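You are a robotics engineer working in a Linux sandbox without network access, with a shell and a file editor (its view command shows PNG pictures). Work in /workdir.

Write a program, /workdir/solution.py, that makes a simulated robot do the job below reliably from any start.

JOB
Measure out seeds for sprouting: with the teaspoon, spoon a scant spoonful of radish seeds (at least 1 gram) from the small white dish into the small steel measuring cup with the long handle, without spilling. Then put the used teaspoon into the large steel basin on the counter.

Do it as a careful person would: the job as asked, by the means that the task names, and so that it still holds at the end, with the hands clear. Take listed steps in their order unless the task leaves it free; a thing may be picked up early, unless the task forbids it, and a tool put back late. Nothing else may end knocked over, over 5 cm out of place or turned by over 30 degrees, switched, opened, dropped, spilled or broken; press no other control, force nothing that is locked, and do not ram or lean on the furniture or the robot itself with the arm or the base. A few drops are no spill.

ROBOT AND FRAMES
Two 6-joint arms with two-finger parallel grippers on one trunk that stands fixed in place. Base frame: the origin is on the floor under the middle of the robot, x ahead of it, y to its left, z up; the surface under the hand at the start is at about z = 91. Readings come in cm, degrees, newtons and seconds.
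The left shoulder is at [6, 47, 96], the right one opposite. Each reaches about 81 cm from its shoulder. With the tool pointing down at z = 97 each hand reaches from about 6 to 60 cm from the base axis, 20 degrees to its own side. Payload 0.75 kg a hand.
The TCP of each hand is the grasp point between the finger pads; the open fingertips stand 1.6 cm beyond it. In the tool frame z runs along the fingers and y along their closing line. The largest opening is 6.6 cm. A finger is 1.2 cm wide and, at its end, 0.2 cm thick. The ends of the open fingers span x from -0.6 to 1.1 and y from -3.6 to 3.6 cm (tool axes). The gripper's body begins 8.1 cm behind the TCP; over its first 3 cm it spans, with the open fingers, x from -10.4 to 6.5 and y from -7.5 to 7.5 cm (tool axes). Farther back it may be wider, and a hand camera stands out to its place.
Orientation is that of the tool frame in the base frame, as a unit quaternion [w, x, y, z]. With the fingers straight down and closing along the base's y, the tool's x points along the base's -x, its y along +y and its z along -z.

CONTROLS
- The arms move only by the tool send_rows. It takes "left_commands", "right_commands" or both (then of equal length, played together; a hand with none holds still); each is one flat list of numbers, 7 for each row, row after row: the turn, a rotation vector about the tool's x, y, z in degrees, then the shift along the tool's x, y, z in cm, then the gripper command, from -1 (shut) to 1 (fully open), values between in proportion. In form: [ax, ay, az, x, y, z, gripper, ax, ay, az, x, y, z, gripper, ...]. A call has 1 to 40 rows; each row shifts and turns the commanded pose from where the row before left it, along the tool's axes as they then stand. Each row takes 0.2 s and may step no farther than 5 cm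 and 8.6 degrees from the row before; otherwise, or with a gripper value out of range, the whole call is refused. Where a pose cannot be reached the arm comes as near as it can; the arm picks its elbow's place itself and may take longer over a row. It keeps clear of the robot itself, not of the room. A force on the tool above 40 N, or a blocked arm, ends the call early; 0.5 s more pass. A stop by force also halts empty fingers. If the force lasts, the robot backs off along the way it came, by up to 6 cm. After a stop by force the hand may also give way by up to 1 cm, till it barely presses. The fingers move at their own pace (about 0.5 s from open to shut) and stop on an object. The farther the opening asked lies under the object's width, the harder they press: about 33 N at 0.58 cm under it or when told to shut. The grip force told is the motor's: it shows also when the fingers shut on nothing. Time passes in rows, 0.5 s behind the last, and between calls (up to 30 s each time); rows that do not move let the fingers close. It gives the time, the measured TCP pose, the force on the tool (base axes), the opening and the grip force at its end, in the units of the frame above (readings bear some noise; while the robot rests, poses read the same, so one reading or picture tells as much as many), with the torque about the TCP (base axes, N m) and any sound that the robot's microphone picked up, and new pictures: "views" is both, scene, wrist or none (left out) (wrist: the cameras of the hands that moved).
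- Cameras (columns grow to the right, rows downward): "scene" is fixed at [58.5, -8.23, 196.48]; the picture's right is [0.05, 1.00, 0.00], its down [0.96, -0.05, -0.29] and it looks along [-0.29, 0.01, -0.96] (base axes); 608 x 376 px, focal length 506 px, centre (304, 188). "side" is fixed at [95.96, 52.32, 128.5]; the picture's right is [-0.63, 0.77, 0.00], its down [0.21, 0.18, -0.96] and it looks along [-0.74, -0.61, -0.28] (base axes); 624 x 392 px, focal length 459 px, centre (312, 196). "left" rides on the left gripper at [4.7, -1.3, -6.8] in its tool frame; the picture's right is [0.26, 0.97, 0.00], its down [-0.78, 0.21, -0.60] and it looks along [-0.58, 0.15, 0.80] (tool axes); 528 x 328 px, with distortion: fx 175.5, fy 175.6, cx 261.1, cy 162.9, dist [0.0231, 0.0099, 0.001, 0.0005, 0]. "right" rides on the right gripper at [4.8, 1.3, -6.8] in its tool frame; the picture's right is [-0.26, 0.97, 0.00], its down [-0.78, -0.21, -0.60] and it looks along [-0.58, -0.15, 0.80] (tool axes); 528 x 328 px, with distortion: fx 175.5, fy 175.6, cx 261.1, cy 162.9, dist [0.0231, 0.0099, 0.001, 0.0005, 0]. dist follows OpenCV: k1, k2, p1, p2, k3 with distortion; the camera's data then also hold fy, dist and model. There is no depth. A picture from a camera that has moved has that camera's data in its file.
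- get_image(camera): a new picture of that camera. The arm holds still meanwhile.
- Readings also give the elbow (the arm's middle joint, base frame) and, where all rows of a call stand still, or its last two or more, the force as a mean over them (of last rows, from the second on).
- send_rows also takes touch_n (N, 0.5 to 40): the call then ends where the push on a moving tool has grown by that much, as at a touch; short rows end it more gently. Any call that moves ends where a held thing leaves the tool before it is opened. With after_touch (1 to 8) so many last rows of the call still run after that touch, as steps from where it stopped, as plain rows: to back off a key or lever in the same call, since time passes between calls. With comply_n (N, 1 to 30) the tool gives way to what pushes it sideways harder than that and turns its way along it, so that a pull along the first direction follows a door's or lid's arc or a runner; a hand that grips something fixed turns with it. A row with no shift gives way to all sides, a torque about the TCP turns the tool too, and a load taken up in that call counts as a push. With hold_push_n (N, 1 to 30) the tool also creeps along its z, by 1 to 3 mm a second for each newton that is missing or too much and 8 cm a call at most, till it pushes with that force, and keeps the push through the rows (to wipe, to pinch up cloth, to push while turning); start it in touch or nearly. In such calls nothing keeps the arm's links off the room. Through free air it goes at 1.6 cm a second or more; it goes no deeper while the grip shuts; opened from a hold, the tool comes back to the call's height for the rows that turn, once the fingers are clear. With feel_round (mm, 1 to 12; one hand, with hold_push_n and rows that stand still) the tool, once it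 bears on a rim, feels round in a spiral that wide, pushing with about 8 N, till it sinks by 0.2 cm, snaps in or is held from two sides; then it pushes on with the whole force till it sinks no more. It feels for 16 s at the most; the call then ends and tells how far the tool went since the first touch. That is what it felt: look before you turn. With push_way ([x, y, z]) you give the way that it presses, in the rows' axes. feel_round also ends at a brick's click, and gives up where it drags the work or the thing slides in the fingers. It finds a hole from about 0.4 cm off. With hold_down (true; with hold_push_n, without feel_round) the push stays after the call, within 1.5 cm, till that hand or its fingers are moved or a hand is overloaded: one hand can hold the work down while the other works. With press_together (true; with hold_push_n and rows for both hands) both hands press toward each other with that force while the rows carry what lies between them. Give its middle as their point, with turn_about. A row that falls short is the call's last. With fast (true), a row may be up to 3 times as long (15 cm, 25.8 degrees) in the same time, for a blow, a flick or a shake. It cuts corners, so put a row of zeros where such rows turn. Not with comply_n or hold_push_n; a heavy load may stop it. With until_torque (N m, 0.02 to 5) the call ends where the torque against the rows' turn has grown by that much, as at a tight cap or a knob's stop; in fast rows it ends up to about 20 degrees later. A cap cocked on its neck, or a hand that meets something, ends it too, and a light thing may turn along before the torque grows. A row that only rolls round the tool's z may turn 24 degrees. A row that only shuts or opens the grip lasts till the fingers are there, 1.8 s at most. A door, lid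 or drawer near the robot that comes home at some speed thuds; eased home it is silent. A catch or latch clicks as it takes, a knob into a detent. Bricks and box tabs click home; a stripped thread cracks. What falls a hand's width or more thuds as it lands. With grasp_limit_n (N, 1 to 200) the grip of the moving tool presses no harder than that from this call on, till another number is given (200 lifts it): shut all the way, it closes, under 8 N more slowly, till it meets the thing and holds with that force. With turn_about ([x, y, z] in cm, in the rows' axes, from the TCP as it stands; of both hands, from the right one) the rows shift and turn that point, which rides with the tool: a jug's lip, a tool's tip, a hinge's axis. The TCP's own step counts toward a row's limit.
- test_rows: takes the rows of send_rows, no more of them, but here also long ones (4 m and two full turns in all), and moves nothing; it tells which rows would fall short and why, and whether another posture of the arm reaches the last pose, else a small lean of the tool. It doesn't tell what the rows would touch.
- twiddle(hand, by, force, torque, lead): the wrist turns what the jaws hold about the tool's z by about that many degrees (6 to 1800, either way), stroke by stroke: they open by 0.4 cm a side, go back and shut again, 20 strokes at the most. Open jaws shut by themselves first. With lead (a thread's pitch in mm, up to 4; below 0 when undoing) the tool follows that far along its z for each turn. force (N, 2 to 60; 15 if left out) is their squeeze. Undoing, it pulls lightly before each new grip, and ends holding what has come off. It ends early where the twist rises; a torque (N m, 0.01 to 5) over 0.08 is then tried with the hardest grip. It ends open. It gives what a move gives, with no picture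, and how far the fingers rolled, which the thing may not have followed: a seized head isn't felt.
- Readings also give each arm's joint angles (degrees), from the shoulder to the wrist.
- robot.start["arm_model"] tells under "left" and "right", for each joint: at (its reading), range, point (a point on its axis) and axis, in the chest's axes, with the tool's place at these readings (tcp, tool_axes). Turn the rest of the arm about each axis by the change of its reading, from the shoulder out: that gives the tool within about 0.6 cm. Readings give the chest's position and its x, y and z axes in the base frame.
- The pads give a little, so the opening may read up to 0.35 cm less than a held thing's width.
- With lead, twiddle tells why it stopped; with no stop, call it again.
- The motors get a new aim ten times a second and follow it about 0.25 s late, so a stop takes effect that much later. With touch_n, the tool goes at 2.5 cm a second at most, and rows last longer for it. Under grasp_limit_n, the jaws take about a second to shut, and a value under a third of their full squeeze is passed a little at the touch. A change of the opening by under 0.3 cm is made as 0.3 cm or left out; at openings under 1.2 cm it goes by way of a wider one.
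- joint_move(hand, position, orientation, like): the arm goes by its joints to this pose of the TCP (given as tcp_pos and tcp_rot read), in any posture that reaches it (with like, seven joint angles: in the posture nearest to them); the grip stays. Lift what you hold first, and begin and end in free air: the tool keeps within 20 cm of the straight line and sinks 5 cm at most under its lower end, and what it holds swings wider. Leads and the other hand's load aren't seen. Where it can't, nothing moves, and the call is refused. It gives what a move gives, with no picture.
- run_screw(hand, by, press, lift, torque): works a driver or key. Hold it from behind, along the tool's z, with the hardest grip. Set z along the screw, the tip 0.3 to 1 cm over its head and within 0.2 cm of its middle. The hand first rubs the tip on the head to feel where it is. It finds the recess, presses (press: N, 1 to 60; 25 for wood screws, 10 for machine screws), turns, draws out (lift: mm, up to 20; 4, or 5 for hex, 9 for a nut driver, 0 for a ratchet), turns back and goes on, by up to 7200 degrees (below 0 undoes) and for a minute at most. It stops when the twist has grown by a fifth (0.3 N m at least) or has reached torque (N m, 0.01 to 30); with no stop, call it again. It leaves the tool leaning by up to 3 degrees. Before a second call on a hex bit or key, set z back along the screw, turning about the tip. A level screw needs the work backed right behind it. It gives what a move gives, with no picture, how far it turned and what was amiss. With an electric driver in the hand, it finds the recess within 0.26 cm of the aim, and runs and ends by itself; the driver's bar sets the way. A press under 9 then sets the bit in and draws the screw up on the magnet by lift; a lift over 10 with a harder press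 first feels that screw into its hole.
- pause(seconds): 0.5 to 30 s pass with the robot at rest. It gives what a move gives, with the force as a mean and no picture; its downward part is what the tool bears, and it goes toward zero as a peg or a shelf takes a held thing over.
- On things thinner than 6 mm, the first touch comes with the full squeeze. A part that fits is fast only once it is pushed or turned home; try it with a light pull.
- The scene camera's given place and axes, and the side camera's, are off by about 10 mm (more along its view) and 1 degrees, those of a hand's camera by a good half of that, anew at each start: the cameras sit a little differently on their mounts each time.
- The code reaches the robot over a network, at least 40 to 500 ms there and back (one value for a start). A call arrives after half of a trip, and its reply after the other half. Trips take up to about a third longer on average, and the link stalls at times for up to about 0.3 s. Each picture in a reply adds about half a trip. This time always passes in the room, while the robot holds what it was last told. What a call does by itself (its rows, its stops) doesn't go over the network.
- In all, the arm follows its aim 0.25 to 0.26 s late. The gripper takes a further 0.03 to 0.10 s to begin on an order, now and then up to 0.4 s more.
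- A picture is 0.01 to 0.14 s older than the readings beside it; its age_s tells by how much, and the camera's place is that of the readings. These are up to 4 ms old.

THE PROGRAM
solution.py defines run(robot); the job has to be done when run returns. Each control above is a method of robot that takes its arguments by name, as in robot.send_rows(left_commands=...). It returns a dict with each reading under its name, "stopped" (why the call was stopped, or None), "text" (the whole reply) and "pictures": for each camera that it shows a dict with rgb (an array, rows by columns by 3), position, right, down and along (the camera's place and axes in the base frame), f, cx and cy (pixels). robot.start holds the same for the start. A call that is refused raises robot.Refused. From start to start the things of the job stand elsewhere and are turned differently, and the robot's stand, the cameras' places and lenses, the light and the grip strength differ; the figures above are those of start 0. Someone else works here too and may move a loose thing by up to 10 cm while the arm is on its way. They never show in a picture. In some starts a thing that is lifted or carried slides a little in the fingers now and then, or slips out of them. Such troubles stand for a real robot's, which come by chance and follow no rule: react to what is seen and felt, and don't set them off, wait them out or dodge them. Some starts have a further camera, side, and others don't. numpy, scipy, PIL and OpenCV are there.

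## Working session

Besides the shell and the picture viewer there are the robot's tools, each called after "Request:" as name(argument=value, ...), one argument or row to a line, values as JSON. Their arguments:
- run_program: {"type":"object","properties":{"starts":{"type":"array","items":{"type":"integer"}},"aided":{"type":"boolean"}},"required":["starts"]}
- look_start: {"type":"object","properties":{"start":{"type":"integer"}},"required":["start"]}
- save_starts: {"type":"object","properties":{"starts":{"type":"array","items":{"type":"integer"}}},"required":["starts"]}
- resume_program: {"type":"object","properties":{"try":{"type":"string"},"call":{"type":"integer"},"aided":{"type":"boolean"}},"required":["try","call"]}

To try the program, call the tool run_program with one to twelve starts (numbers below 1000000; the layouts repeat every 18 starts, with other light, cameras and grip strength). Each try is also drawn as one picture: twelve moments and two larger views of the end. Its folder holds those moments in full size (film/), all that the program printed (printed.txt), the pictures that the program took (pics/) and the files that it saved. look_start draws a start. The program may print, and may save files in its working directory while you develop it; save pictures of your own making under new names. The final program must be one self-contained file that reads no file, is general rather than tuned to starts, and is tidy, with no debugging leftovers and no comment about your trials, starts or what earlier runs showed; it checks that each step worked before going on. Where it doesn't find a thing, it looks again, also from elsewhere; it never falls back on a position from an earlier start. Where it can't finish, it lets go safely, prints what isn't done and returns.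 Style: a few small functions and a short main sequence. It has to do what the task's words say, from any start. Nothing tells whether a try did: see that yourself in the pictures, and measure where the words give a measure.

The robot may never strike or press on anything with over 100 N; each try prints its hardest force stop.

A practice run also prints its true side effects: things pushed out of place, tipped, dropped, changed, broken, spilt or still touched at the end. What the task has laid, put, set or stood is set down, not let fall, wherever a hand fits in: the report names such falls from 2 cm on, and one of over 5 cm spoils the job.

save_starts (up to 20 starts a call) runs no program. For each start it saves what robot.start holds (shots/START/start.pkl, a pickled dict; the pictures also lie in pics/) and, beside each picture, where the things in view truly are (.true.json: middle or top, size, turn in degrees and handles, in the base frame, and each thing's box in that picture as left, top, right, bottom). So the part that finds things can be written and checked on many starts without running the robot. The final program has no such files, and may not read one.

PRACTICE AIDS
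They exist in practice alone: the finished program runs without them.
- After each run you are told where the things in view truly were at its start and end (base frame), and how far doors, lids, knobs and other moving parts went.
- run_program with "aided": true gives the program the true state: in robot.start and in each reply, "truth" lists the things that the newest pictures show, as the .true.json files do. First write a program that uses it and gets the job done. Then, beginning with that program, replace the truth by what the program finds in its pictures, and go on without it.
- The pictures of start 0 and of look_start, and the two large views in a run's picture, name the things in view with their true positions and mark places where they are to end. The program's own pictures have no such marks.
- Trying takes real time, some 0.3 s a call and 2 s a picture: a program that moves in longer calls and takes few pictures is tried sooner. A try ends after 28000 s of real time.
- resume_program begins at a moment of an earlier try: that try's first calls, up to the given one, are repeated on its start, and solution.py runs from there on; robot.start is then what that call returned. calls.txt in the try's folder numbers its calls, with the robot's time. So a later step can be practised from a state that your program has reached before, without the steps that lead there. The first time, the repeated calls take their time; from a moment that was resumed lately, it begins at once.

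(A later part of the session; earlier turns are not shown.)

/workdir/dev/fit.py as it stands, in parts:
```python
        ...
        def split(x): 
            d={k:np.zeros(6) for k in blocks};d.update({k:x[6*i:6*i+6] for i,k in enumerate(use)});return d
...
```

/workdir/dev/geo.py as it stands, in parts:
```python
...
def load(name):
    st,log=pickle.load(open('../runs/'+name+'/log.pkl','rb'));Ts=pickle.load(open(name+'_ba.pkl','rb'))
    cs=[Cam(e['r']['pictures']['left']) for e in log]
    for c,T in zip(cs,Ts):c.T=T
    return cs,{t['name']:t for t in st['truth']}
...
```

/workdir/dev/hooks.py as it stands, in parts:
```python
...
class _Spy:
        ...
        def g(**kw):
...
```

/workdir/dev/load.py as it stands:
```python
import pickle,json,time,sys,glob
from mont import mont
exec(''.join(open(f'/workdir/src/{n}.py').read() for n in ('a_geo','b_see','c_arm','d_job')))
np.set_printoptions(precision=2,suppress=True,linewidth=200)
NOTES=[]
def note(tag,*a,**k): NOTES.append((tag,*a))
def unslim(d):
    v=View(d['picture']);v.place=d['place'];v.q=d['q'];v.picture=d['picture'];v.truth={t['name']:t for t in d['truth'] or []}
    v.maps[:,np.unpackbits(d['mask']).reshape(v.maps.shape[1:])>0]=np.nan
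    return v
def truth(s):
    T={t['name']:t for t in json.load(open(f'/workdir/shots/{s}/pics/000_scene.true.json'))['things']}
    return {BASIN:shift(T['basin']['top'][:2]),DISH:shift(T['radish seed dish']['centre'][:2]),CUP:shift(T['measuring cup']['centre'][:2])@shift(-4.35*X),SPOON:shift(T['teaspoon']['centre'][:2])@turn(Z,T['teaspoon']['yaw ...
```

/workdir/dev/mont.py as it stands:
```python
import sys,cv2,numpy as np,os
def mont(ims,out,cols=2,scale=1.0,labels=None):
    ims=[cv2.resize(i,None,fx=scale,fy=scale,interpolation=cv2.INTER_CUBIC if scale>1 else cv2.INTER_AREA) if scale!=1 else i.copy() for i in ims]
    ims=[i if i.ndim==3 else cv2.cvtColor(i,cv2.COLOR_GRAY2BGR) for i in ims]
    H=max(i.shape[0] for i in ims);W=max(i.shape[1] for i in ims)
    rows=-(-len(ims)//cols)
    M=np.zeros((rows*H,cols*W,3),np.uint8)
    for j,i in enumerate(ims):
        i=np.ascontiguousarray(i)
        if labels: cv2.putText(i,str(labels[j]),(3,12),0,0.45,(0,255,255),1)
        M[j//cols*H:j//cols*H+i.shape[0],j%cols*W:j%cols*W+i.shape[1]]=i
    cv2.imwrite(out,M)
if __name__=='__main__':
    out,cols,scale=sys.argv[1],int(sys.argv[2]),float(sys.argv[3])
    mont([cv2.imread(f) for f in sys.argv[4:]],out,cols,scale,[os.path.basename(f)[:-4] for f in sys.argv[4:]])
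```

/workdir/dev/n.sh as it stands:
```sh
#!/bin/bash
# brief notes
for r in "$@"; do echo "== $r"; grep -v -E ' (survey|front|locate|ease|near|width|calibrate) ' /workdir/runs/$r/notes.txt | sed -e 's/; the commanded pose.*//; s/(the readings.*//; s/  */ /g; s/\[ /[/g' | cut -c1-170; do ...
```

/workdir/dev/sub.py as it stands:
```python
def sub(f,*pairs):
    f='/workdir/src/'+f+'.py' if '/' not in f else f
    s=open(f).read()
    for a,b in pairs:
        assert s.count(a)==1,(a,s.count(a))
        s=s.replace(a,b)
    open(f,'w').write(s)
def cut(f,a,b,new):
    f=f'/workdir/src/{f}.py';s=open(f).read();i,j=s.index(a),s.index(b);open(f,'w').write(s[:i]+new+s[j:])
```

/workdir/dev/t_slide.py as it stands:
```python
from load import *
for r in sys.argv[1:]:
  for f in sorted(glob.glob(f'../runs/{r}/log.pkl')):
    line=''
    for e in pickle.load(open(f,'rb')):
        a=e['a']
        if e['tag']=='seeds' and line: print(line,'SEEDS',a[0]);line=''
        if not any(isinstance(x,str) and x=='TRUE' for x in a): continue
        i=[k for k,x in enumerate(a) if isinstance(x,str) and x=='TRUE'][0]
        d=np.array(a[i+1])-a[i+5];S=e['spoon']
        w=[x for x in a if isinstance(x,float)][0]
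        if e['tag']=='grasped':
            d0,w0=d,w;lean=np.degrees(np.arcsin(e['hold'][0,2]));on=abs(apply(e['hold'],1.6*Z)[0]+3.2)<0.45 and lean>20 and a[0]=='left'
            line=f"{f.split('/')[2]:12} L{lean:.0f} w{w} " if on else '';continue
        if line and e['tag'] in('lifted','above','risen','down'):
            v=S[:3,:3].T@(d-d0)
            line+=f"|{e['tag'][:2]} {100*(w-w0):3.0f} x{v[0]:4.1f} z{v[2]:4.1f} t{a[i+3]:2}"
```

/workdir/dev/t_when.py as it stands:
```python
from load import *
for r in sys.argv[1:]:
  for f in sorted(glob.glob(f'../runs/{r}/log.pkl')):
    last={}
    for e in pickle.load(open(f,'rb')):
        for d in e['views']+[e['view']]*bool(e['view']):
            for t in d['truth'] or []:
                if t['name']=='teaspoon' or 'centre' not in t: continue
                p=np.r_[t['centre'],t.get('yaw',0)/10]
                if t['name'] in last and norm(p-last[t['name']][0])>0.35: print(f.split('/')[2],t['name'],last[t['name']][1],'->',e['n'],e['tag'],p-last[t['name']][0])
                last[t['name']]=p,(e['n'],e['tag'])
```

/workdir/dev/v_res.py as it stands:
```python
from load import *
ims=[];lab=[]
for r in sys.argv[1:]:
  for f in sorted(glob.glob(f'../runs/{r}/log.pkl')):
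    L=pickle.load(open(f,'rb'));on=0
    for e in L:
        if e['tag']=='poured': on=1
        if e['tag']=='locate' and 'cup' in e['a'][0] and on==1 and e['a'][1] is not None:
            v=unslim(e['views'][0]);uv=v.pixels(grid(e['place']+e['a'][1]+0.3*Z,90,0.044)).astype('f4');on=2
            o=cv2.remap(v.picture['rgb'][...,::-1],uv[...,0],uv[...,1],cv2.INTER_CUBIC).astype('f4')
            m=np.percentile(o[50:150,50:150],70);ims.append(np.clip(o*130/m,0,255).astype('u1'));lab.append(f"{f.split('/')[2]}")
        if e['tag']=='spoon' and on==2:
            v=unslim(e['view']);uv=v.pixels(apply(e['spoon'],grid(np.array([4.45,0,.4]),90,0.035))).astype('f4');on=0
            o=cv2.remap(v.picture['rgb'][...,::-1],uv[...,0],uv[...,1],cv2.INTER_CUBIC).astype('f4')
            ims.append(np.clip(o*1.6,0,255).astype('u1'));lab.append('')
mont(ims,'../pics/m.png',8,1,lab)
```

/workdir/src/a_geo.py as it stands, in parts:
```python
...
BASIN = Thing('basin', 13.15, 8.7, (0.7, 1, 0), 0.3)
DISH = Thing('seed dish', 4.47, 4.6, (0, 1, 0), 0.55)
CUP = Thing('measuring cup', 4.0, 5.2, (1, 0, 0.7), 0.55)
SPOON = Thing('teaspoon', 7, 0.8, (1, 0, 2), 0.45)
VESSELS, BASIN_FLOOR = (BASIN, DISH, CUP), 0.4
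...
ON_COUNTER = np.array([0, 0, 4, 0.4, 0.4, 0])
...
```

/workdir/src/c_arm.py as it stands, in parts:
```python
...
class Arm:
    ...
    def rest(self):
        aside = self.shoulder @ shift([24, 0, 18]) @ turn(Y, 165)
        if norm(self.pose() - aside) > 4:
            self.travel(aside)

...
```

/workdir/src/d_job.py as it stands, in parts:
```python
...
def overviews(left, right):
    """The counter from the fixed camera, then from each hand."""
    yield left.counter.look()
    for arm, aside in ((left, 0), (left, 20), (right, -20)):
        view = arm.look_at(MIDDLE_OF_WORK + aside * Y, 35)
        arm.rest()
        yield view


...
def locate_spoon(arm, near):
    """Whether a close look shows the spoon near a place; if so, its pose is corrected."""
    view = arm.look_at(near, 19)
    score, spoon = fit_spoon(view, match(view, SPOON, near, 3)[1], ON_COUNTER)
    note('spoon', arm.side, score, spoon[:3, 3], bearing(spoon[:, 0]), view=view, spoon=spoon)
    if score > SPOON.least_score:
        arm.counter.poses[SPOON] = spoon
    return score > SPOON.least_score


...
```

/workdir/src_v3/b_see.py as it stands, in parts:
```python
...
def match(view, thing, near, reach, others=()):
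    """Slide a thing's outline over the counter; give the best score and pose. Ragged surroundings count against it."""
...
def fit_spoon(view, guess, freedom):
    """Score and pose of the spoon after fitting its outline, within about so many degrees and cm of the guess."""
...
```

Request:
run_program(
  starts=[1,2,5,8,12,17,3,9,14,22,25,28],
  aided=true,
)

```text
start 1: the program ran to its end; ended at 266 s after 134 calls; force stops 0; side effects: none; picture: runs/038_start1/film.png
truly, at the start (base frame, cm): teaspoon middle [26.5, 8.9, 91.7], turned -79.0 degrees; radish seed dish middle [45.4, 9.6, 93.3], turned 13.0 degrees; measuring cup middle [52.2, 33.0, 93.6], turned 0.0 degrees; basin top [44.0, -13.0, 91.4], turned -90.0 degrees; kitchen scale tare button middle [56.8, -42.1, 92.9], slid to -0.0 (shut 0.0, open 0.2); steel basin middle [44.0, -13.0, 95.4], turned -90.0 degrees; kitchen scale middle [65.0, -36.0, 91.9], turned -86.0 degrees
truly, at the end (base frame, cm): teaspoon middle [44.1, -13.5, 92.1], turned -78.0 degrees; radish seed dish middle [45.5, 9.5, 93.3], turned 13.0 degrees; measuring cup middle [52.2, 33.0, 93.6], turned 0.0 degrees; basin top [44.0, -13.0, 91.4], turned -90.0 degrees; steel basin middle [44.0, -13.0, 95.4], turned -90.0 degrees; kitchen scale middle [65.0, -36.0, 91.9], turned -86.0 degrees
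truly, parts that move: kitchen scale tare button slides from 0 (shut) to 2 (open) mm: -0 at the start, -0 to -0 on the way, -0 at the end; seed cupboard drawer slides from 0 (shut) to 475 (open) mm: 0 at the start, 0 to 0 on the way, 0 at the end; right crockery cupboard door turns from 0 (shut) to 108 (open) degrees: 0 at the start, 0 to 0 on the way, 0 at the end

start 2: the program ran to its end; ended at 493 s after 220 calls; force stops 0; side effects: none; picture: runs/038_start2/film.png
truly, at the start (base frame, cm): teaspoon middle [37.1, 17.4, 91.7], turned -42.0 degrees; radish seed dish middle [51.2, 21.7, 93.3], turned 166.0 degrees; measuring cup middle [57.2, 33.0, 93.6], turned 0.0 degrees; basin top [49.0, -13.0, 91.4], turned -90.0 degrees; kitchen scale tare button middle [61.8, -42.1, 92.9], slid to -0.0 (shut 0.0, open 0.2); steel basin middle [49.0, -13.0, 95.4], turned -90.0 degrees
truly, at the end (base frame, cm): teaspoon middle [49.0, -12.9, 92.1], turned -82.0 degrees; radish seed dish middle [51.2, 21.7, 93.3], turned 166.0 degrees; measuring cup middle [57.2, 33.0, 93.6], turned 0.0 degrees; basin top [49.0, -13.0, 91.4], turned -90.0 degrees; kitchen scale tare button middle [61.8, -42.1, 92.9], slid to -0.0 (shut 0.0, open 0.2); steel basin middle [49.0, -13.0, 95.4], turned -90.0 degrees
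truly, parts that move: kitchen scale tare button slides from 0 (shut) to 2 (open) mm: -0 at the start, -0 to -0 on the way, -0 at the end; seed cupboard drawer slides from 0 (shut) to 475 (open) mm: 0 at the start, 0 to 0 on the way, 0 at the end; right crockery cupboard door turns from 0 (shut) to 108 (open) degrees: 0 at the start, 0 to 0 on the way, 0 at the end
Setback: the teaspoon slipped from the left hand.
Setback: no way to grasp the teaspoon.
Setback: the teaspoon is not where it was.
Setback: the teaspoon is not where it was.

start 5: the program ran to its end; ended at 349 s after 176 calls; force stops 0; side effects: none; picture: runs/038_start5/film.png
truly, at the start (base frame, cm): teaspoon middle [42.5, 6.6, 91.7], turned -178.0 degrees; radish seed dish middle [48.7, 16.6, 93.3], turned -176.0 degrees; measuring cup middle [52.2, 33.0, 93.6], turned 0.0 degrees; basin top [44.0, -13.0, 91.4], turned -90.0 degrees; kitchen scale tare button middle [56.8, -42.1, 92.9], slid to -0.0 (shut 0.0, open 0.2); steel basin middle [44.0, -13.0, 95.4], turned -90.0 degrees; kitchen scale middle [65.0, -36.0, 91.9], turned -86.0 degrees
truly, at the end (base frame, cm): teaspoon middle [44.4, -13.4, 92.1], turned -88.0 degrees; radish seed dish middle [48.7, 16.6, 93.3], turned -176.0 degrees; measuring cup middle [52.2, 33.0, 93.6], turned 0.0 degrees; basin top [44.0, -13.0, 91.4], turned -90.0 degrees; kitchen scale tare button middle [56.8, -42.1, 92.9], slid to -0.0 (shut 0.0, open 0.2); steel basin middle [44.0, -13.0, 95.4], turned -90.0 degrees; kitchen scale middle [65.0, -36.0, 91.9], turned -86.0 degrees
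truly, parts that move: kitchen scale tare button slides from 0 (shut) to 2 (open) mm: -0 at the start, -0 to -0 on the way, -0 at the end; seed cupboard drawer slides from 0 (shut) to 475 (open) mm: 0 at the start, 0 to 0 on the way, 0 at the end
Setback: the teaspoon is not where it was.

start 8: the program ran to its end; ended at 562 s after 235 calls; force stops 0; side effects: none; picture: runs/038_start8/film.png
truly, at the start (base frame, cm): teaspoon middle [29.1, 9.4, 91.7], turned -167.0 degrees; radish seed dish middle [44.8, 14.1, 93.3], turned 12.0 degrees; measuring cup middle [52.2, 28.0, 93.6], turned 0.0 degrees; basin top [35.6, -15.5, 91.4], turned -88.0 degrees; kitchen scale tare button middle [56.8, -47.1, 92.9], slid to -0.0 (shut 0.0, open 0.2); steel basin middle [35.6, -15.5, 95.4], turned -88.0 degrees; kitchen scale middle [65.0, -41.0, 91.9], turned -86.0 degrees; seed cupboard drawer middle [47.8, -31.4, 78.0], slid to 0.0 (shut 0.0, open 47.5)
truly, at the end (base frame, cm): teaspoon middle [36.2, -15.5, 92.1], turned -14.0 degrees; radish seed dish middle [44.8, 14.1, 93.3], turned 12.0 degrees; measuring cup middle [52.2, 28.0, 93.6], turned 0.0 degrees; basin top [35.6, -15.5, 91.4], turned -88.0 degrees; kitchen scale tare button middle [56.8, -47.1, 92.9], slid to -0.0 (shut 0.0, open 0.2); steel basin middle [35.6, -15.5, 95.4], turned -88.0 degrees; kitchen scale middle [65.0, -41.0, 91.9], turned -86.0 degrees
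truly, parts that move: kitchen scale tare button slides from 0 (shut) to 2 (open) mm: -0 at the start, -0 to -0 on the way, -0 at the end; seed cupboard drawer slides from 0 (shut) to 475 (open) mm: 0 at the start, 0 to 0 on the way, 0 at the end; right crockery cupboard door turns from 0 (shut) to 108 (open) degrees: 0 at the start, 0 to 0 on the way, 0 at the end
Setback: the teaspoon slipped from the left hand.
Setback: the teaspoon slipped from the left hand.
Setback: the teaspoon slipped from the left hand.
Setback: the teaspoon slipped from the left hand.

start 12: the program ran to its end; ended at 393 s after 200 calls; force stops 0; side effects: none; picture: runs/038_start12/film.png
truly, at the start (base frame, cm): teaspoon middle [36.7, 13.0, 91.7], turned 66.0 degrees; radish seed dish middle [48.7, 19.0, 93.3], turned 170.0 degrees; measuring cup middle [52.2, 33.0, 93.6], turned 0.0 degrees; basin top [42.4, -11.8, 91.4], turned -89.0 degrees; kitchen scale tare button middle [56.8, -42.1, 92.9], slid to -0.0 (shut 0.0, open 0.2); steel basin middle [42.4, -11.8, 95.4], turned -89.0 degrees; kitchen scale middle [65.0, -36.0, 91.9], turned -86.0 degrees
truly, at the end (base frame, cm): teaspoon middle [43.1, -13.0, 92.1], turned -59.0 degrees; radish seed dish middle [48.7, 19.0, 93.3], turned 170.0 degrees; measuring cup middle [52.2, 33.0, 93.6], turned 0.0 degrees; basin top [42.4, -11.8, 91.4], turned -88.0 degrees; kitchen scale tare button middle [56.8, -42.1, 92.9], slid to -0.0 (shut 0.0, open 0.2); steel basin middle [42.4, -11.8, 95.4], turned -88.0 degrees; kitchen scale middle [65.0, -36.0, 91.9], turned -86.0 degrees
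truly, parts that move: kitchen scale tare button slides from 0 (shut) to 2 (open) mm: -0 at the start, -0 to -0 on the way, -0 at the end; seed cupboard drawer slides from 0 (shut) to 475 (open) mm: 0 at the start, 0 to 0 on the way, 0 at the end
Setback: the teaspoon slipped from the right hand.

start 17: the program ran to its end; ended at 312 s after 158 calls; force stops 0; side effects: none; picture: runs/038_start17/film.png
truly, at the start (base frame, cm): teaspoon middle [49.5, 12.0, 91.7], turned -7.0 degrees; radish seed dish middle [53.3, 20.7, 93.3], turned -91.0 degrees; measuring cup middle [57.2, 38.0, 93.6], turned 0.0 degrees; basin top [40.7, -6.2, 91.4], turned 84.0 degrees; kitchen scale tare button middle [61.8, -37.1, 92.9], slid to -0.0 (shut 0.0, open 0.2); steel basin middle [40.7, -6.2, 95.4], turned 84.0 degrees
truly, at the end (base frame, cm): teaspoon middle [39.7, -5.2, 92.1], turned 124.0 degrees; radish seed dish middle [53.3, 20.7, 93.3], turned -91.0 degrees; measuring cup middle [57.2, 38.0, 93.6], turned 0.0 degrees; basin top [40.7, -6.2, 91.4], turned 84.0 degrees; kitchen scale tare button middle [61.8, -37.1, 92.9], slid to -0.0 (shut 0.0, open 0.2)
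truly, parts that move: kitchen scale tare button slides from 0 (shut) to 2 (open) mm: -0 at the start, -0 to -0 on the way, -0 at the end; seed cupboard drawer slides from 0 (shut) to 475 (open) mm: 0 at the start, 0 to 0 on the way, 0 at the end; right crockery cupboard door turns from 0 (shut) to 108 (open) degrees: 0 at the start, 0 to 0 on the way, 0 at the end
Setback: the teaspoon slipped from the left hand.

start 3: the program ran to its end; ended at 348 s after 152 calls; force stops 0; side effects: none; picture: runs/038_start3/film.png
truly, at the start (base frame, cm): teaspoon middle [42.4, 1.5, 91.7], turned -31.0 degrees; radish seed dish middle [52.3, 15.3, 93.3], turned -174.0 degrees; measuring cup middle [57.2, 28.0, 93.6], turned 0.0 degrees; basin top [49.0, -18.0, 91.4], turned -90.0 degrees; kitchen scale tare button middle [61.8, -47.1, 92.9], slid to -0.0 (shut 0.0, open 0.2); steel basin middle [49.0, -18.0, 95.4], turned -90.0 degrees
truly, at the end (base frame, cm): teaspoon middle [49.2, -18.3, 92.1], turned 145.0 degrees; radish seed dish middle [52.4, 15.2, 93.3], turned -174.0 degrees; measuring cup middle [57.2, 28.0, 93.6], turned 0.0 degrees; basin top [49.0, -18.0, 91.4], turned -90.0 degrees; kitchen scale tare button middle [61.8, -47.1, 92.9], slid to -0.0 (shut 0.0, open 0.2); steel basin middle [49.0, -18.0, 95.4], turned -90.0 degrees
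truly, parts that move: kitchen scale tare button slides from 0 (shut) to 2 (open) mm: -0 at the start, -0 to -0 on the way, -0 at the end; seed cupboard drawer slides from 0 (shut) to 475 (open) mm: 0 at the start, 0 to 0 on the way, 0 at the end
Setback: the teaspoon slipped from the left hand.

start 9: the program ran to its end; ended at 444 s after 194 calls; force stops 0; side effects: none; picture: runs/038_start9/film.png
truly, at the start (base frame, cm): teaspoon middle [35.9, 14.9, 91.7], turned -81.0 degrees; radish seed dish middle [44.7, 20.4, 93.3], turned 2.0 degrees; measuring cup middle [52.2, 33.0, 93.6], turned 0.0 degrees; basin top [44.0, -13.0, 91.4], turned -90.0 degrees; kitchen scale tare button middle [56.8, -42.1, 92.9], slid to -0.0 (shut 0.0, open 0.2); steel basin middle [44.0, -13.0, 95.4], turned -90.0 degrees; kitchen scale middle [65.0, -36.0, 91.9], turned -86.0 degrees
truly, at the end (base frame, cm): teaspoon middle [44.2, -13.0, 92.1], turned -87.0 degrees; radish seed dish middle [44.7, 20.4, 93.3], turned 2.0 degrees; measuring cup middle [52.2, 33.0, 93.6], turned 0.0 degrees; basin top [44.0, -13.0, 91.4], turned -90.0 degrees; steel basin middle [44.0, -13.0, 95.4], turned -90.0 degrees; kitchen scale middle [65.0, -36.0, 91.9], turned -86.0 degrees
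truly, parts that move: kitchen scale tare button slides from 0 (shut) to 2 (open) mm: -0 at the start, -0 to -0 on the way, -0 at the end; seed cupboard drawer slides from 0 (shut) to 475 (open) mm: 0 at the start, 0 to 0 on the way, 0 at the end; right crockery cupboard door turns from 0 (shut) to 108 (open) degrees: 0 at the start, 0 to 0 on the way, 0 at the end
Setback: the teaspoon slipped from the left hand.
Setback: the teaspoon slipped from the right hand.

start 14: the program ran to its end; ended at 363 s after 158 calls; force stops 0; side effects: none; picture: runs/038_start14/film.png
truly, at the start (base frame, cm): teaspoon middle [42.2, 13.1, 91.7], turned -88.0 degrees; radish seed dish middle [57.2, 13.9, 93.3], turned 171.0 degrees; measuring cup middle [62.2, 33.0, 93.6], turned 0.0 degrees; basin top [46.3, -13.8, 91.4], turned -1.0 degrees; steel basin middle [46.3, -13.8, 95.4], turned -1.0 degrees; kitchen scale tare button middle [66.8, -42.1, 92.9], slid to -0.0 (shut 0.0, open 0.2)
truly, at the end (base frame, cm): teaspoon middle [46.5, -14.0, 92.1], turned -59.0 degrees; radish seed dish middle [57.2, 13.9, 93.3], turned 171.0 degrees; measuring cup middle [62.1, 33.1, 93.6], turned 0.0 degrees; basin top [46.3, -13.8, 91.4], turned -1.0 degrees; steel basin middle [46.3, -13.8, 95.4], turned -1.0 degrees; kitchen scale tare button middle [66.8, -42.1, 92.9], slid to -0.0 (shut 0.0, open 0.2)
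truly, parts that move: kitchen scale tare button slides from 0 (shut) to 2 (open) mm: -0 at the start, -0 to -0 on the way, -0 at the end; seed cupboard drawer slides from 0 (shut) to 475 (open) mm: 0 at the start, 0 to 0 on the way, 0 at the end
Setback: the teaspoon slipped from the left hand.

start 22: the program ran to its end; ended at 377 s after 156 calls; force stops 0; side effects: none; picture: runs/038_start22/film.png
truly, at the start (base frame, cm): teaspoon middle [38.1, 6.0, 91.7], turned -60.0 degrees; radish seed dish middle [50.6, 8.6, 93.3], turned -71.0 degrees; measuring cup middle [57.2, 28.0, 93.6], turned 0.0 degrees; basin top [49.0, -18.0, 91.4], turned -90.0 degrees; kitchen scale tare button middle [61.8, -47.1, 92.9], slid to -0.0 (shut 0.0, open 0.2); steel basin middle [49.0, -18.0, 95.4], turned -90.0 degrees
truly, at the end (base frame, cm): teaspoon middle [49.3, -18.2, 92.1], turned -74.0 degrees; radish seed dish middle [50.6, 8.6, 93.3], turned -71.0 degrees; measuring cup middle [57.2, 28.0, 93.6], turned 0.0 degrees; basin top [49.0, -18.0, 91.4], turned -90.0 degrees; kitchen scale tare button middle [61.8, -47.1, 92.9], slid to -0.0 (shut 0.0, open 0.2); steel basin middle [49.0, -18.0, 95.4], turned -90.0 degrees
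truly, parts that move: kitchen scale tare button slides from 0 (shut) to 2 (open) mm: -0 at the start, -0 to -0 on the way, -0 at the end; seed cupboard drawer slides from 0 (shut) to 475 (open) mm: 0 at the start, 0 to 0 on the way, 0 at the end

start 25: the program ran to its end; ended at 298 s after 134 calls; force stops 0; side effects: none; picture: runs/038_start25/film.png
truly, at the start (base frame, cm): teaspoon middle [39.3, 16.2, 91.7], turned -36.0 degrees; radish seed dish middle [54.0, 23.7, 93.3], turned 5.0 degrees; measuring cup middle [57.2, 38.0, 93.6], turned 0.0 degrees; basin top [51.2, -5.5, 91.4], turned -174.0 degrees; kitchen scale tare button middle [61.8, -37.1, 92.9], slid to -0.0 (shut 0.0, open 0.2)
truly, at the end (base frame, cm): teaspoon middle [51.2, -5.1, 92.1], turned -116.0 degrees; radish seed dish middle [54.0, 23.7, 93.3], turned 5.0 degrees; measuring cup middle [57.2, 38.0, 93.6], turned 0.0 degrees; basin top [51.2, -5.5, 91.4], turned -174.0 degrees; kitchen scale tare button middle [61.8, -37.1, 92.9], slid to -0.0 (shut 0.0, open 0.2)
truly, parts that move: kitchen scale tare button slides from 0 (shut) to 2 (open) mm: -0 at the start, -0 to -0 on the way, -0 at the end; seed cupboard drawer slides from 0 (shut) to 475 (open) mm: 0 at the start, 0 to 0 on the way, 0 at the end

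start 28: the program ran to its end; ended at 394 s after 191 calls; force stops 0; side effects: none; picture: runs/038_start28/film.png
truly, at the start (base frame, cm): teaspoon middle [44.8, 7.7, 91.7], turned 12.0 degrees; radish seed dish middle [49.7, 22.3, 93.3], turned 168.0 degrees; measuring cup middle [57.2, 38.0, 93.6], turned 0.0 degrees; basin top [43.4, -12.4, 91.4], turned 92.0 degrees; kitchen scale tare button middle [61.8, -37.1, 92.9], slid to -0.0 (shut 0.0, open 0.2); steel basin middle [43.4, -12.4, 95.4], turned 92.0 degrees
truly, at the end (base frame, cm): teaspoon middle [43.3, -12.2, 92.1], turned -57.0 degrees; radish seed dish middle [49.8, 22.2, 93.3], turned 169.0 degrees; measuring cup middle [57.2, 38.0, 93.6], turned 0.0 degrees; basin top [43.4, -12.4, 91.4], turned 92.0 degrees; steel basin middle [43.4, -12.4, 95.4], turned 92.0 degrees
truly, parts that move: kitchen scale tare button slides from 0 (shut) to 2 (open) mm: -0 at the start, -0 to -0 on the way, -0 at the end; seed cupboard drawer slides from 0 (shut) to 475 (open) mm: 0 at the start, 0 to 0 on the way, 0 at the end
Setback: the teaspoon is not where it was.
```

```bash
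cd /workdir; dev/n.sh 038_start2 | head -60; cd dev; python3 t_slide.py '038*'; python3 t_when.py '038*'; grep -h 'laid?' ../runs/038*/notes.txt | awk '{printf "%s ",$4}'; python3 v_res.py '038*'
```

```text
== 038_start2
5 48.7 moved? basin 0.75 [0. 0. 0.] F25
7 92.2 moved? seed dish 0.74 [0. 0. 0.] F26
10 100.9 seeds 0.0 0 F0
12 103.6 sought 14 0.65 [38. 16.8] -40.0 F0
13 106.9 spoon left 0.8 [38.34 16.59 0. ] -42.64 F17
14 108.3 spoon left 0.8 [38.3 16.63 0. ] -42.78 F13
15 115.4 hover 0.6 [-0.09 -0.07] 1.67 F15
17 119.0 touch [-0.05 0.03 -0.17] F11
18 120.4 grasped left 0.78 [-0.04 0.25 -0.16] [0.04 0.55 -0.02] TRUE [37.2, 17.5, 91.7] -44.0 2 EST [38.46 16.81 91.7 ] -43 0 F9
19 122.1 lifted 0.78 TRUE [37.8, 16.6, 96.1] -44.0 6 EST [38.92 15.91 96.07] -43 6 F10
TEXT 124.5 ['stopped in row 6 (left hand): the held thing left the tool
20 124.5 TROUBLE the teaspoon slipped from the left hand 0.0 6.6 F3
26 141.0 seeds 0.0 0 F0
28 143.8 sought 14 0.43 [46.9 19.63] 150.0 F0
29 146.6 spoon left 0.5 [46.92 20.54 0. ] -135.57 F18
30 146.6 TROUBLE no way to grasp the teaspoon 6.6 6.6 F0
36 167.3 seeds 0.0 0 F0
38 170.2 sought 14 0.42 [45.92 20.74] 145.0 F0
39 173.1 spoon left 0.41 [48.91 20.75 0. ] 81.24 F18
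40 181.7 sought 4 0.17 [47.6 -15.6] -15.0 F12
41 181.7 sought 30 0.41 [46. 20.8] 145.0 F0
42 192.4 spoon left 0.41 [45.81 20.74 0. ] -145.99 F14
43 220.4 sought 14 0.37 [47.12 16.94] 175.0 F18
44 229.2 spoon left 0.45 [46.92 17.58 0. ] 176.11 F14
46 230.7 spoon left 0.47 [46.8 20.72 0. ] -134.13 F20
47 230.7 TROUBLE the teaspoon is not where it was 6.6 6.6 F0
53 251.3 seeds 0.0 0 F0
55 254.0 sought 14 0.39 [46.2 20.72] 145.0 F0
56 256.9 spoon left 0.39 [48.37 18.73 0. ] -106.03 F18
57 265.4 sought 4 0.17 [47.6 -15.6] -15.0 F12
58 265.4 sought 30 0.39 [38.6 20.8] -40.0 F0
59 276.1 spoon left 0.8 [39.13 20.45 0. ] -41.86 F5
60 277.6 spoon left 0.76 [39.13 20.45 0. ] -42.04 F15
61 284.5 hover 0.14 [-0.01 0.24] 1.11 F14
62 289.6 spoon left 0.51 [40.3 17.15 0. ] -40.91 F15
63 289.6 TROUBLE the teaspoon is not where it was 6.6 6.6 F0
69 310.5 seeds 0.0 0 F0
71 313.1 sought 14 0.68 [41.3 16.15] -40.0 F0
72 316.5 spoon left 0.79 [41.62 15.81 0. ] -41.55 F18
73 318.0 spoon left 0.78 [41.61 15.86 0. ] -41.47 F16
74 324.8 hover 0.57 [-0.1 -0.05] 0.41 F16
76 328.7 touch [0.09 0.08 -0.16] F14
77 330.1 grasped left 0.73 [0.11 0.14 -0.16] [0.05 -0.21 0.21] TRUE [40.6, 16.7, 91.7] -42.0 2 EST [41.71 15.97 91.7 ] -41 0 F13
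78 331.8 lifted 0.73 TRUE [41.3, 16.1, 95.9] -42.0 5 EST [42.36 15.31 95.89] -41 5 F8
79 338.1 above seed dish 0.73 12 TRUE [47.4, 19.4, 99.4] 30.0 4 EST [48.39 18.17 99.37] 31 4 F17
80 338.1 moved? seed dish 0.76 [0. 0. 0.] F0
81 354.4 risen 0.7 TRUE [46.9, 19.1, 99.8] 30.0 9 EST [48.13 17.97 99.42] 30 4 F30
82 361.5 above measuring cup 0.7 8 TRUE [52.6, 38.1, 99.6] -87.0 10 EST [54.08 37.01 99.35] -87 4 F22
83 361.5 moved? measuring cup 0.68 [-0.2 0. 0. ] F0
84 372.9 poured 0.7 TRUE [52.7, 38.2, 99.9] -87.0 9 EST [54.13 36.74 99.83] -87 4 F28
85 379.3 over 0.6 TRUE [38.1, 8.7, 95.0] -120.0 6 EST [39.32 7.68 95.2 ] -120 4 F7
87 382.9 touch [-0.02 -0.04 0.16] F11
88 382.9 down 0.6 [-0.02 -0.04 0.16] TRUE [37.1, 7.9, 91.7] -120.0 1 EST [38.38 6.95 91.89] -120 1 F0
89 384.2 eased 1.98 F9
95 403.9 seeds 7.3 0 F0
100 412.4 sought 14 0.79 [38.4 7.2] -125.0 F0
101 425.2 spoon left 0.7 [38.49 7.03 0. ] -120.79 F14
103 440.9 spoon right 0.82 [38.69 7.39 0. ] -122.34 F8
104 448.2 hover 0.42 [-0.23 -0.03] 0.15 F23
038_start1   L35 w0.74 |li   0 x 0.1 z 0.0 t 7|ab   0 x 0.2 z-0.1 t 3|ri   0 x 0.1 z 0.3 t 9|ab   0 x 0.3 z 0.2 t 8|do   0 x 0.0 z 0.0 t 1 SEEDS 4.06
038_start12  L40 w0.73 |li   0 x-0.1 z-1.0 t12|ab   0 x-0.6 z-1.4 t14|ri   0 x-0.4 z 0.2 t10|ab   0 x-0.7 z 0.2 t10|do -16 x 0.1 z-0.3 t 0 SEEDS 6.53
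038_start14  L48 w0.76 |li  14 x-2.5 z-3.9 t 1 SEEDS 0.0
038_start14  L49 w0.76 |li   0 x-0.0 z 0.0 t 7|ab   0 x-0.0 z 0.1 t 4|ri  -4 x 0.1 z 0.1 t 6|ab  -8 x-0.2 z-0.4 t 3|do -11 x 0.0 z 0.0 t 1 SEEDS 2.21
038_start17  L35 w0.74 |li   0 x 0.1 z 0.0 t 5|ab   0 x 0.1 z 0.1 t 4|ri  -4 x 0.1 z 0.4 t10|ab  -4 x-0.1 z 0.2 t 8|do -15 x 0.1 z-0.2 t 0 SEEDS 2.64
038_start2   L24 w0.78 |li   0 x 0.1 z 0.0 t 6 SEEDS 0.0
038_start2   L25 w0.73 |li   0 x-0.0 z 0.0 t 5|ab   0 x 0.4 z 0.0 t 4|ri  -3 x 0.1 z 0.4 t 9|ab  -3 x-0.4 z 0.3 t10|do -13 x-0.1 z-0.2 t 1 SEEDS 7.3
038_start22  L44 w0.74 |li   0 x 0.0 z 0.0 t 4|ab   0 x 0.3 z-0.2 t 4|ri  -2 x 0.2 z 0.7 t14|ab  -2 x 0.3 z 0.8 t15|do  -3 x-0.2 z-0.0 t 0 SEEDS 3.95
038_start25  L30 w0.75 |li   0 x-0.0 z 0.0 t 5|ab   0 x-0.1 z 0.1 t 4|ri   0 x-0.2 z 0.2 t 7|ab   0 x-0.3 z 0.1 t 7|do   0 x-0.0 z-0.0 t 1 SEEDS 4.11
038_start28  L40 w0.76 |li  -2 x 0.2 z 0.0 t 4|ab  -2 x-0.1 z 0.1 t 4|ri  -2 x-0.1 z 0.3 t 7|ab  -2 x-0.3 z 0.3 t 7|do  -4 x-0.0 z-0.0 t 0 SEEDS 5.43
038_start3   L40 w0.76  SEEDS 0.0
038_start3   L40 w0.8 |li  -2 x 0.2 z 0.0 t 3|ab  -2 x-0.1 z 0.1 t 4|ri  -6 x 0.2 z 0.4 t 8|ab  -6 x 0.1 z 0.3 t 8|do -16 x 0.6 z 0.0 t 2 SEEDS 4.4
038_start5   L35 w0.78 |li   2 x-0.3 z 0.1 t 4|ab   2 x-0.2 z 0.1 t 4|ri   2 x-0.3 z 0.6 t10|ab   2 x-0.4 z 0.5 t10|do   2 x-0.0 z-0.0 t 2 SEEDS 6.23
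038_start8   L25 w0.74  SEEDS 0.0
038_start8   L26 w0.74 |li  -2 x 0.1 z 0.0 t 6 SEEDS 0.0
038_start8   L40 w0.8 |li   0 x-0.1 z 0.1 t 6|ab   0 x-0.4 z 0.1 t 4|ri -10 x-0.1 z 0.3 t 9|ab -10 x-0.4 z 0.2 t 9|do -10 x 0.3 z-0.0 t 0 SEEDS 2.74
038_start9   L25 w0.73 |li   0 x 0.0 z 0.1 t 6 SEEDS 0.0
038_start9   L40 w0.73 |li   0 x-0.0 z 0.1 t 6|ab   0 x-0.0 z-0.0 t 4|ri   0 x-0.0 z 0.3 t 8|ab   0 x 0.1 z 0.3 t 8|do  -8 x-0.2 z 0.0 t 0 SEEDS 4.7
0.5 0.62 0.56 0.53 0.54 0.6 0.49 0.36 0.4 0.59 0.4 0.56 
```

View /workdir/pics/m.png

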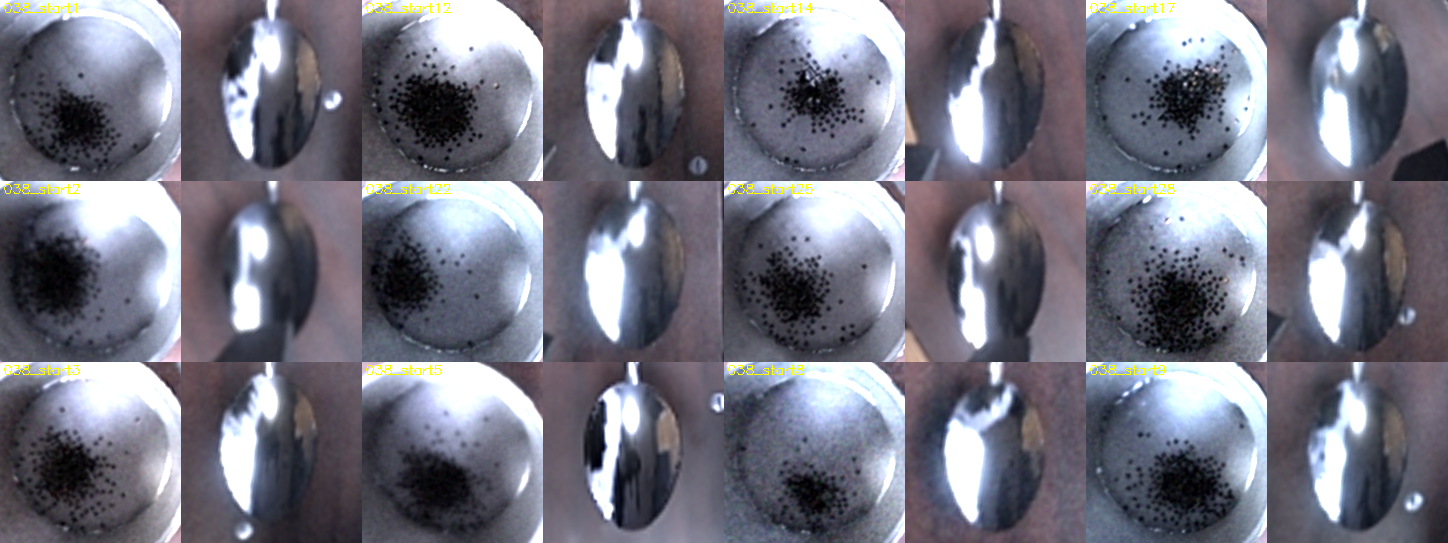

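```bash
cd /workdir && d=runs/038_start2; python3 dev/mont.py pics/m.png 3 0.5 $d/v028* $d/v029* $d/v038* $d/v043* $d/v044* $d/v058* $d/v059* $d/v061* $d/v062*; grep -h -E ' (spoon) ' runs/03[5-8]*/notes.txt | awk '{print $5}' | sort -n | head -40 | tr '\n' ' '; echo;  grep -h -E ' sought 14 ' runs/03[5-8]*/notes.txt | awk '{print $5}' | sort -n | head -30 | tr '\n' ' '
```

```text
[27.32 [27.71 [29.3 [30.78 [32.03 [32.55 [32.75 [33.16 [34.03 [34.32 [34.87 [34.93 [34.97 [34.98 [35.19 [35.23 [35.28 [35.61 [35.62 [35.95 [36.22 [36.32 [37.43 [37.67 [37.79 [37.83 [37.83 [37.89 [38.31 [38.47 [38.83 [38.95 [39.31 [41.24 [41.34 [41.53 [43.14 [43.36 [43.39 [43.58 
0.37 0.39 0.42 0.43 0.44 0.44 0.46 0.48 0.48 0.5 0.52 0.52 0.54 0.56 0.56 0.57 0.6 0.63 0.65 0.65 0.68 0.68 0.68 0.69 0.69 0.69 0.69 0.69 0.69 0.69 
```

View /workdir/pics/m.png

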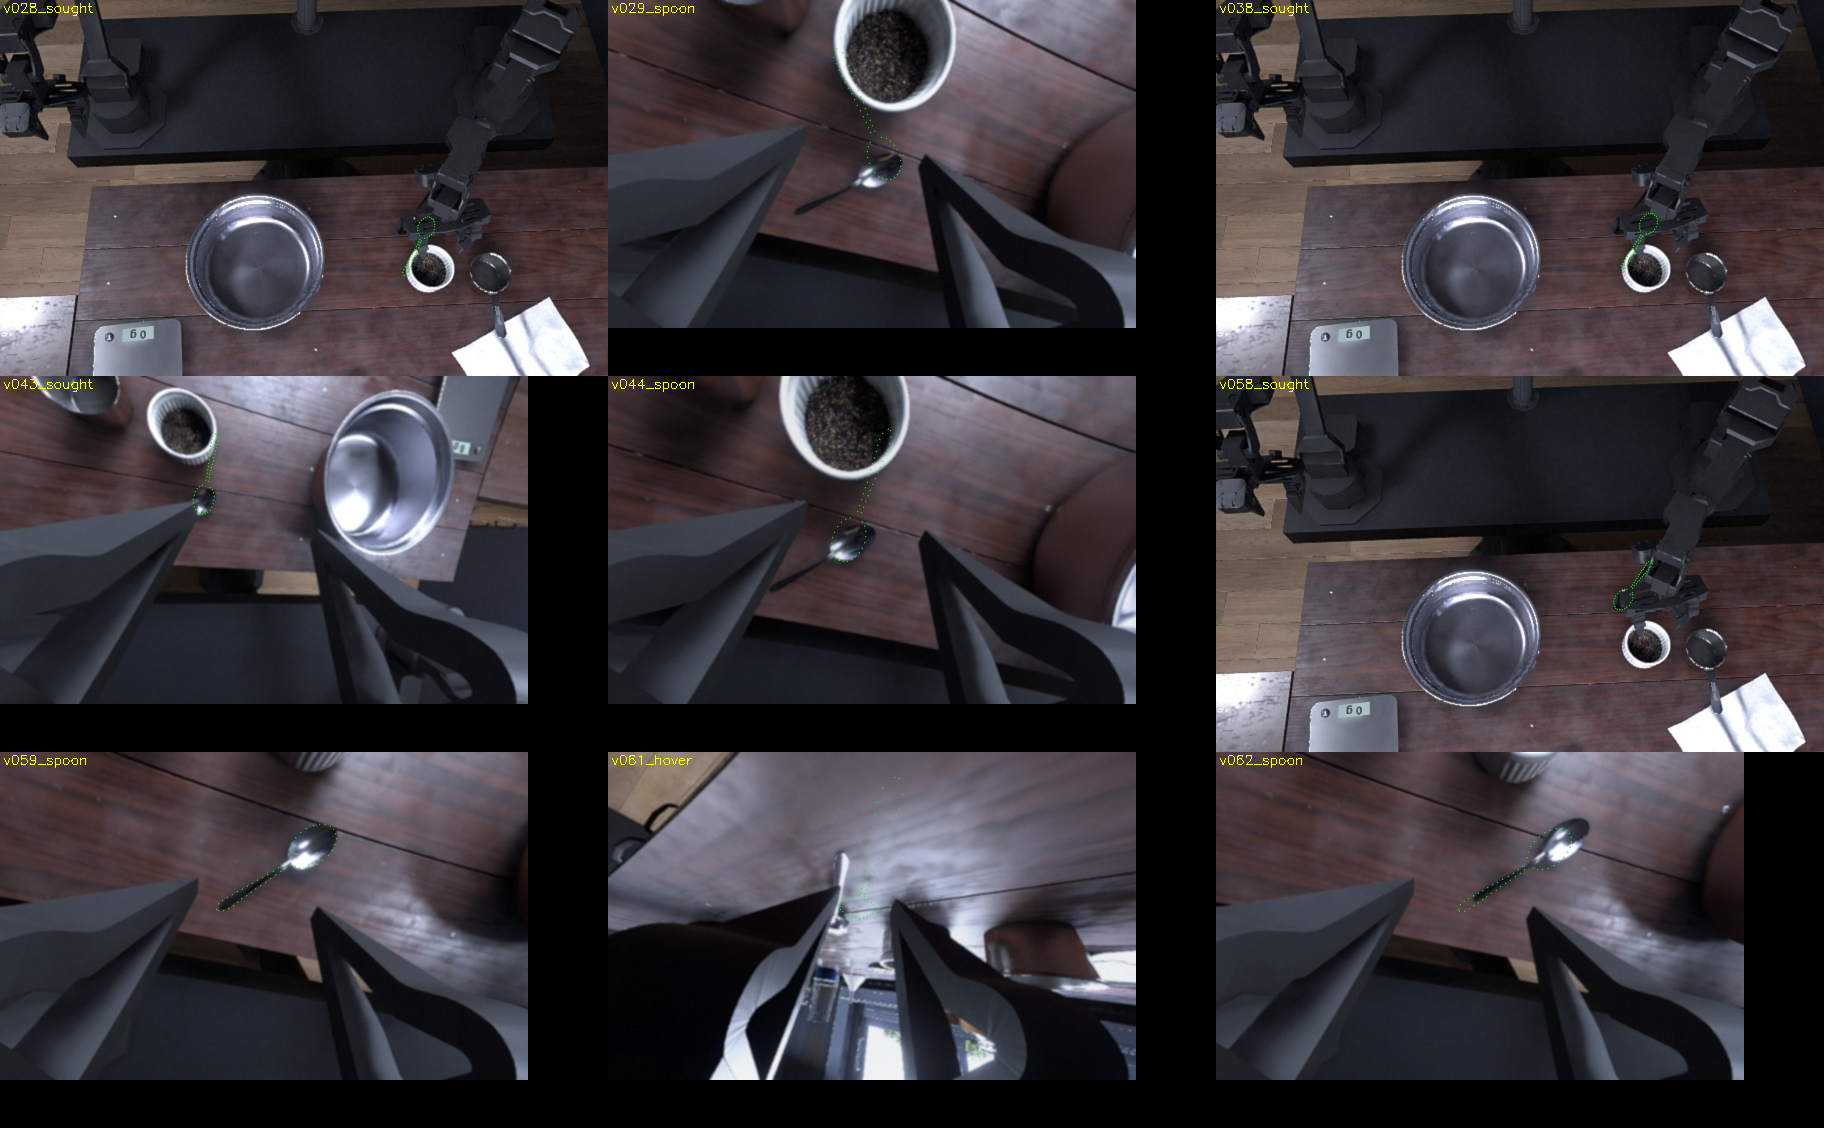

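```bash
cd /workdir/dev && cat > t_wide.py <<'E'
from load import *
sc=[];t0=time.time()
for r in sys.argv[1:]:
  for f in sorted(glob.glob(f'../runs/{r}/log.pkl')):
    for e in pickle.load(open(f,'rb')):
        if e['tag']=='spoon':
            v=unslim(e['view']);s,p=fit_spoon(v,match(v,SPOON,e['spoon'][:3,3],9)[1],ON_COUNTER)
            sc.append((round(s,2),f.split('/')[2],e['n']))
            if norm((p-e['spoon'])*[7,0,0,1])>0.6: print(f.split('/')[2],e['n'],e['a'][1],round(s,2),(p-e['spoon'])[:2,3])
print(len(sc),(time.time()-t0)/len(sc),sorted(sc)[:14])
E
python3 t_wide.py '03[578]*'
```

```text
037_start14 43 0.45 0.76 [-0.62 -3.1 ]
037_start15 17 0.35 0.49 [-3.82  6.27]
037_start15 27 0.38 0.67 [-4.67  1.87]
037_start15 30 0.41 0.68 [-1.06 -0.06]
037_start4 13 0.38 0.4 [8.25 1.61]
037_start4 16 0.4 0.35 [8.14 0.52]
037_start4 62 0.3 0.69 [3.32 7.92]
037_start7 17 0.21 0.58 [-1.05 -4.34]
038_start2 29 0.5 0.78 [-7.76 -0.16]
038_start2 39 0.41 0.72 [-9.7  -0.39]
038_start2 42 0.41 0.78 [-6.55 -0.39]
038_start2 44 0.45 0.69 [-7.88  2.86]
038_start2 46 0.47 0.77 [-7.69 -0.33]
038_start2 56 0.39 0.76 [-9.19  1.64]
038_start2 62 0.51 0.79 [ 1.38 -1.29]
038_start28 59 0.17 0.47 [ 7.89 -2.32]
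241 0.37697950339416253 [(np.float64(0.35), '037_start4', 16), (np.float64(0.4), '037_start4', 13), (np.float64(0.47), '038_start28', 59), (np.float64(0.49), '037_start15', 17), (np.float64(0.58), '037_start7', 17), (np.float64(0.65), '035_start10', 57), (np.float64(0.65), '035_start7', 109), (np.float64(0.66), '037_start15', 53), (np.float64(0.66), '038_start12', 68), (np.float64(0.67), '037_start15', 27), (np.float64(0.67), '037_start3', 60), (np.float64(0.67), '037_start9', 113), (np.float64(0.68), '037_start15', 30), (np.float64(0.68), '037_start3', 61)]
```

```bash
cd /workdir/dev && grep -n "near, 3)\|(1, 0, 2), 0\.\|def overviews" ../src/*.py; python3 - <<'E'
from sub import *
sub('a_geo',("(1, 0, 2), 0.45)","(1, 0, 2), 0.55)"))
sub('d_job',("match(view, SPOON, near, 3)","match(view, SPOON, near, 9)"),
("""then from each hand.\"\"\"
""","""then from each hand.\"\"\"
    left.rest()
    right.rest()
"""))
E
cat > t_fall.py <<'E'
from load import *
import re
for r in sys.argv[1:]:
  for f in sorted(glob.glob(f'../runs/{r}/log.pkl')):
    L=pickle.load(open(f,'rb'));T={int(l.split()[0]):float(l.split()[1]) for l in open(f.replace('log.pkl','notes.txt')) if l[0].isdigit()}
    s=int(f.split('start')[1].split('/')[0])%18;P=truth(s);edge=P[CUP][0,3]-24;wait=None
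    for e in L:
        if e['tag']=='grasped': g=e;gt={t['name']:t for t in e['view']['truth'] or []}.get('teaspoon')
        if e['tag']=='TROUBLE' and 'slipped' in e['a'][0]: wait=e
        for d in e['views']+[e['view']]*bool(e['view']):
            t={t['name']:t for t in d['truth'] or []}.get('teaspoon')
            if wait and t:
                c=np.array(t['centre']);c0=np.array(gt['centre']) if gt else c*np.nan
                print(f"{f.split('/')[2]:13} {g['a'][0]:5} w{g['a'][1]:.2f} dt {T[wait['n']]-T[g['n']]:4.1f} edge {c0[0]-edge:4.1f}->{c[0]-edge:4.1f} went {norm(c-c0):4.1f} z {c[2]} tilt {t.get('tilt')} dish {norm(c[:2]-P[DISH][:2,3]):4.1f} basin {norm(c[:2]-P[BASIN][:2,3]):4.1f}");wait=None
E
python3 t_fall.py '03[1-8]*'
```

```text
../src/a_geo.py:25:SPOON = Thing('teaspoon', 7, 0.8, (1, 0, 2), 0.45)
../src/d_job.py:69:def overviews(left, right):
../src/d_job.py:109:    score, spoon = fit_spoon(view, match(view, SPOON, near, 3)[1], ON_COUNTER)Traceback (most recent call last):
  File "/workdir/dev/t_fall.py", line 8, in <module>
    if e['tag']=='grasped': g=e;gt={t['name']:t for t in e['view']['truth'] or []}.get('teaspoon')
                                                         ~~~~~~~~~^^^^^^^^^
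TypeError: 'NoneType' object is not subscriptable
```

```bash
cd /workdir/dev && sed -i "s/for t in e\['view'\]\['truth'\] or \[\]/for t in (e['view'] or {}).get('truth') or []/" t_fall.py && python3 t_fall.py '03[2-8]*'
```

```text
037_start10   right w0.82 dt  6.2 edge  4.2-> 4.9 went  5.2 z 91.7 tilt 0 dish 18.5 basin 27.3
037_start3    left  w0.74 dt  6.7 edge  8.4-> 9.4 went  4.7 z 91.7 tilt 0 dish 16.2 basin 27.5
037_start7    left  w0.75 dt  4.2 edge  7.8-> 8.4 went  1.0 z 91.7 tilt 0 dish 22.1 basin 20.4
037_start7    right w0.62 dt  4.3 edge  6.9-> 8.9 went  3.4 z 91.7 tilt 0 dish 18.1 basin 25.0
037_start7    left  w0.66 dt  7.1 edge  9.0-> 9.4 went  1.9 z 91.7 tilt 0 dish 18.8 basin 23.1
037_start9    right w0.41 dt  4.9 edge  5.0-> 1.3 went  3.7 z 91.7 tilt 176 dish 25.1 basin 25.8
038_start12   right w0.76 dt  3.9 edge  4.6-> 7.6 went  9.0 z 91.7 tilt 176 dish 18.0 basin 27.8
038_start14   left  w0.76 dt  4.2 edge  8.1-> 9.2 went  1.4 z 91.7 tilt 0 dish 14.1 basin 27.8
038_start17   left  w0.95 dt  6.2 edge 20.5->18.4 went  3.0 z 91.7 tilt 0 dish  9.1 basin 21.2
038_start2    left  w0.78 dt  4.1 edge  8.4-> 9.0 went  3.9 z 91.7 tilt 0 dish 13.3 basin 36.1
038_start3    left  w0.76 dt  3.1 edge 13.4->13.4 went  0.2 z 91.7 tilt 0 dish 17.3 basin 20.4
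038_start8    left  w0.74 dt  2.8 edge  5.1-> 6.0 went  0.9 z 91.7 tilt 0 dish 15.7 basin 25.4
038_start8    left  w0.74 dt  6.5 edge  5.9-> 9.2 went  3.3 z 91.7 tilt 0 dish 12.4 basin 25.6
038_start8    left  w0.61 dt  3.1 edge  9.2->10.2 went  1.0 z 91.7 tilt 0 dish 11.4 basin 25.6
038_start8    left  w0.61 dt  2.9 edge 10.1->10.8 went  0.7 z 91.7 tilt 0 dish 11.0 basin 25.4
038_start9    left  w0.73 dt  5.5 edge 12.0->13.4 went  5.5 z 91.7 tilt 0 dish  7.4 basin 33.9
038_start9    right w0.43 dt  5.0 edge  5.3->10.8 went  6.0 z 91.7 tilt 0 dish 16.8 basin 22.1
```

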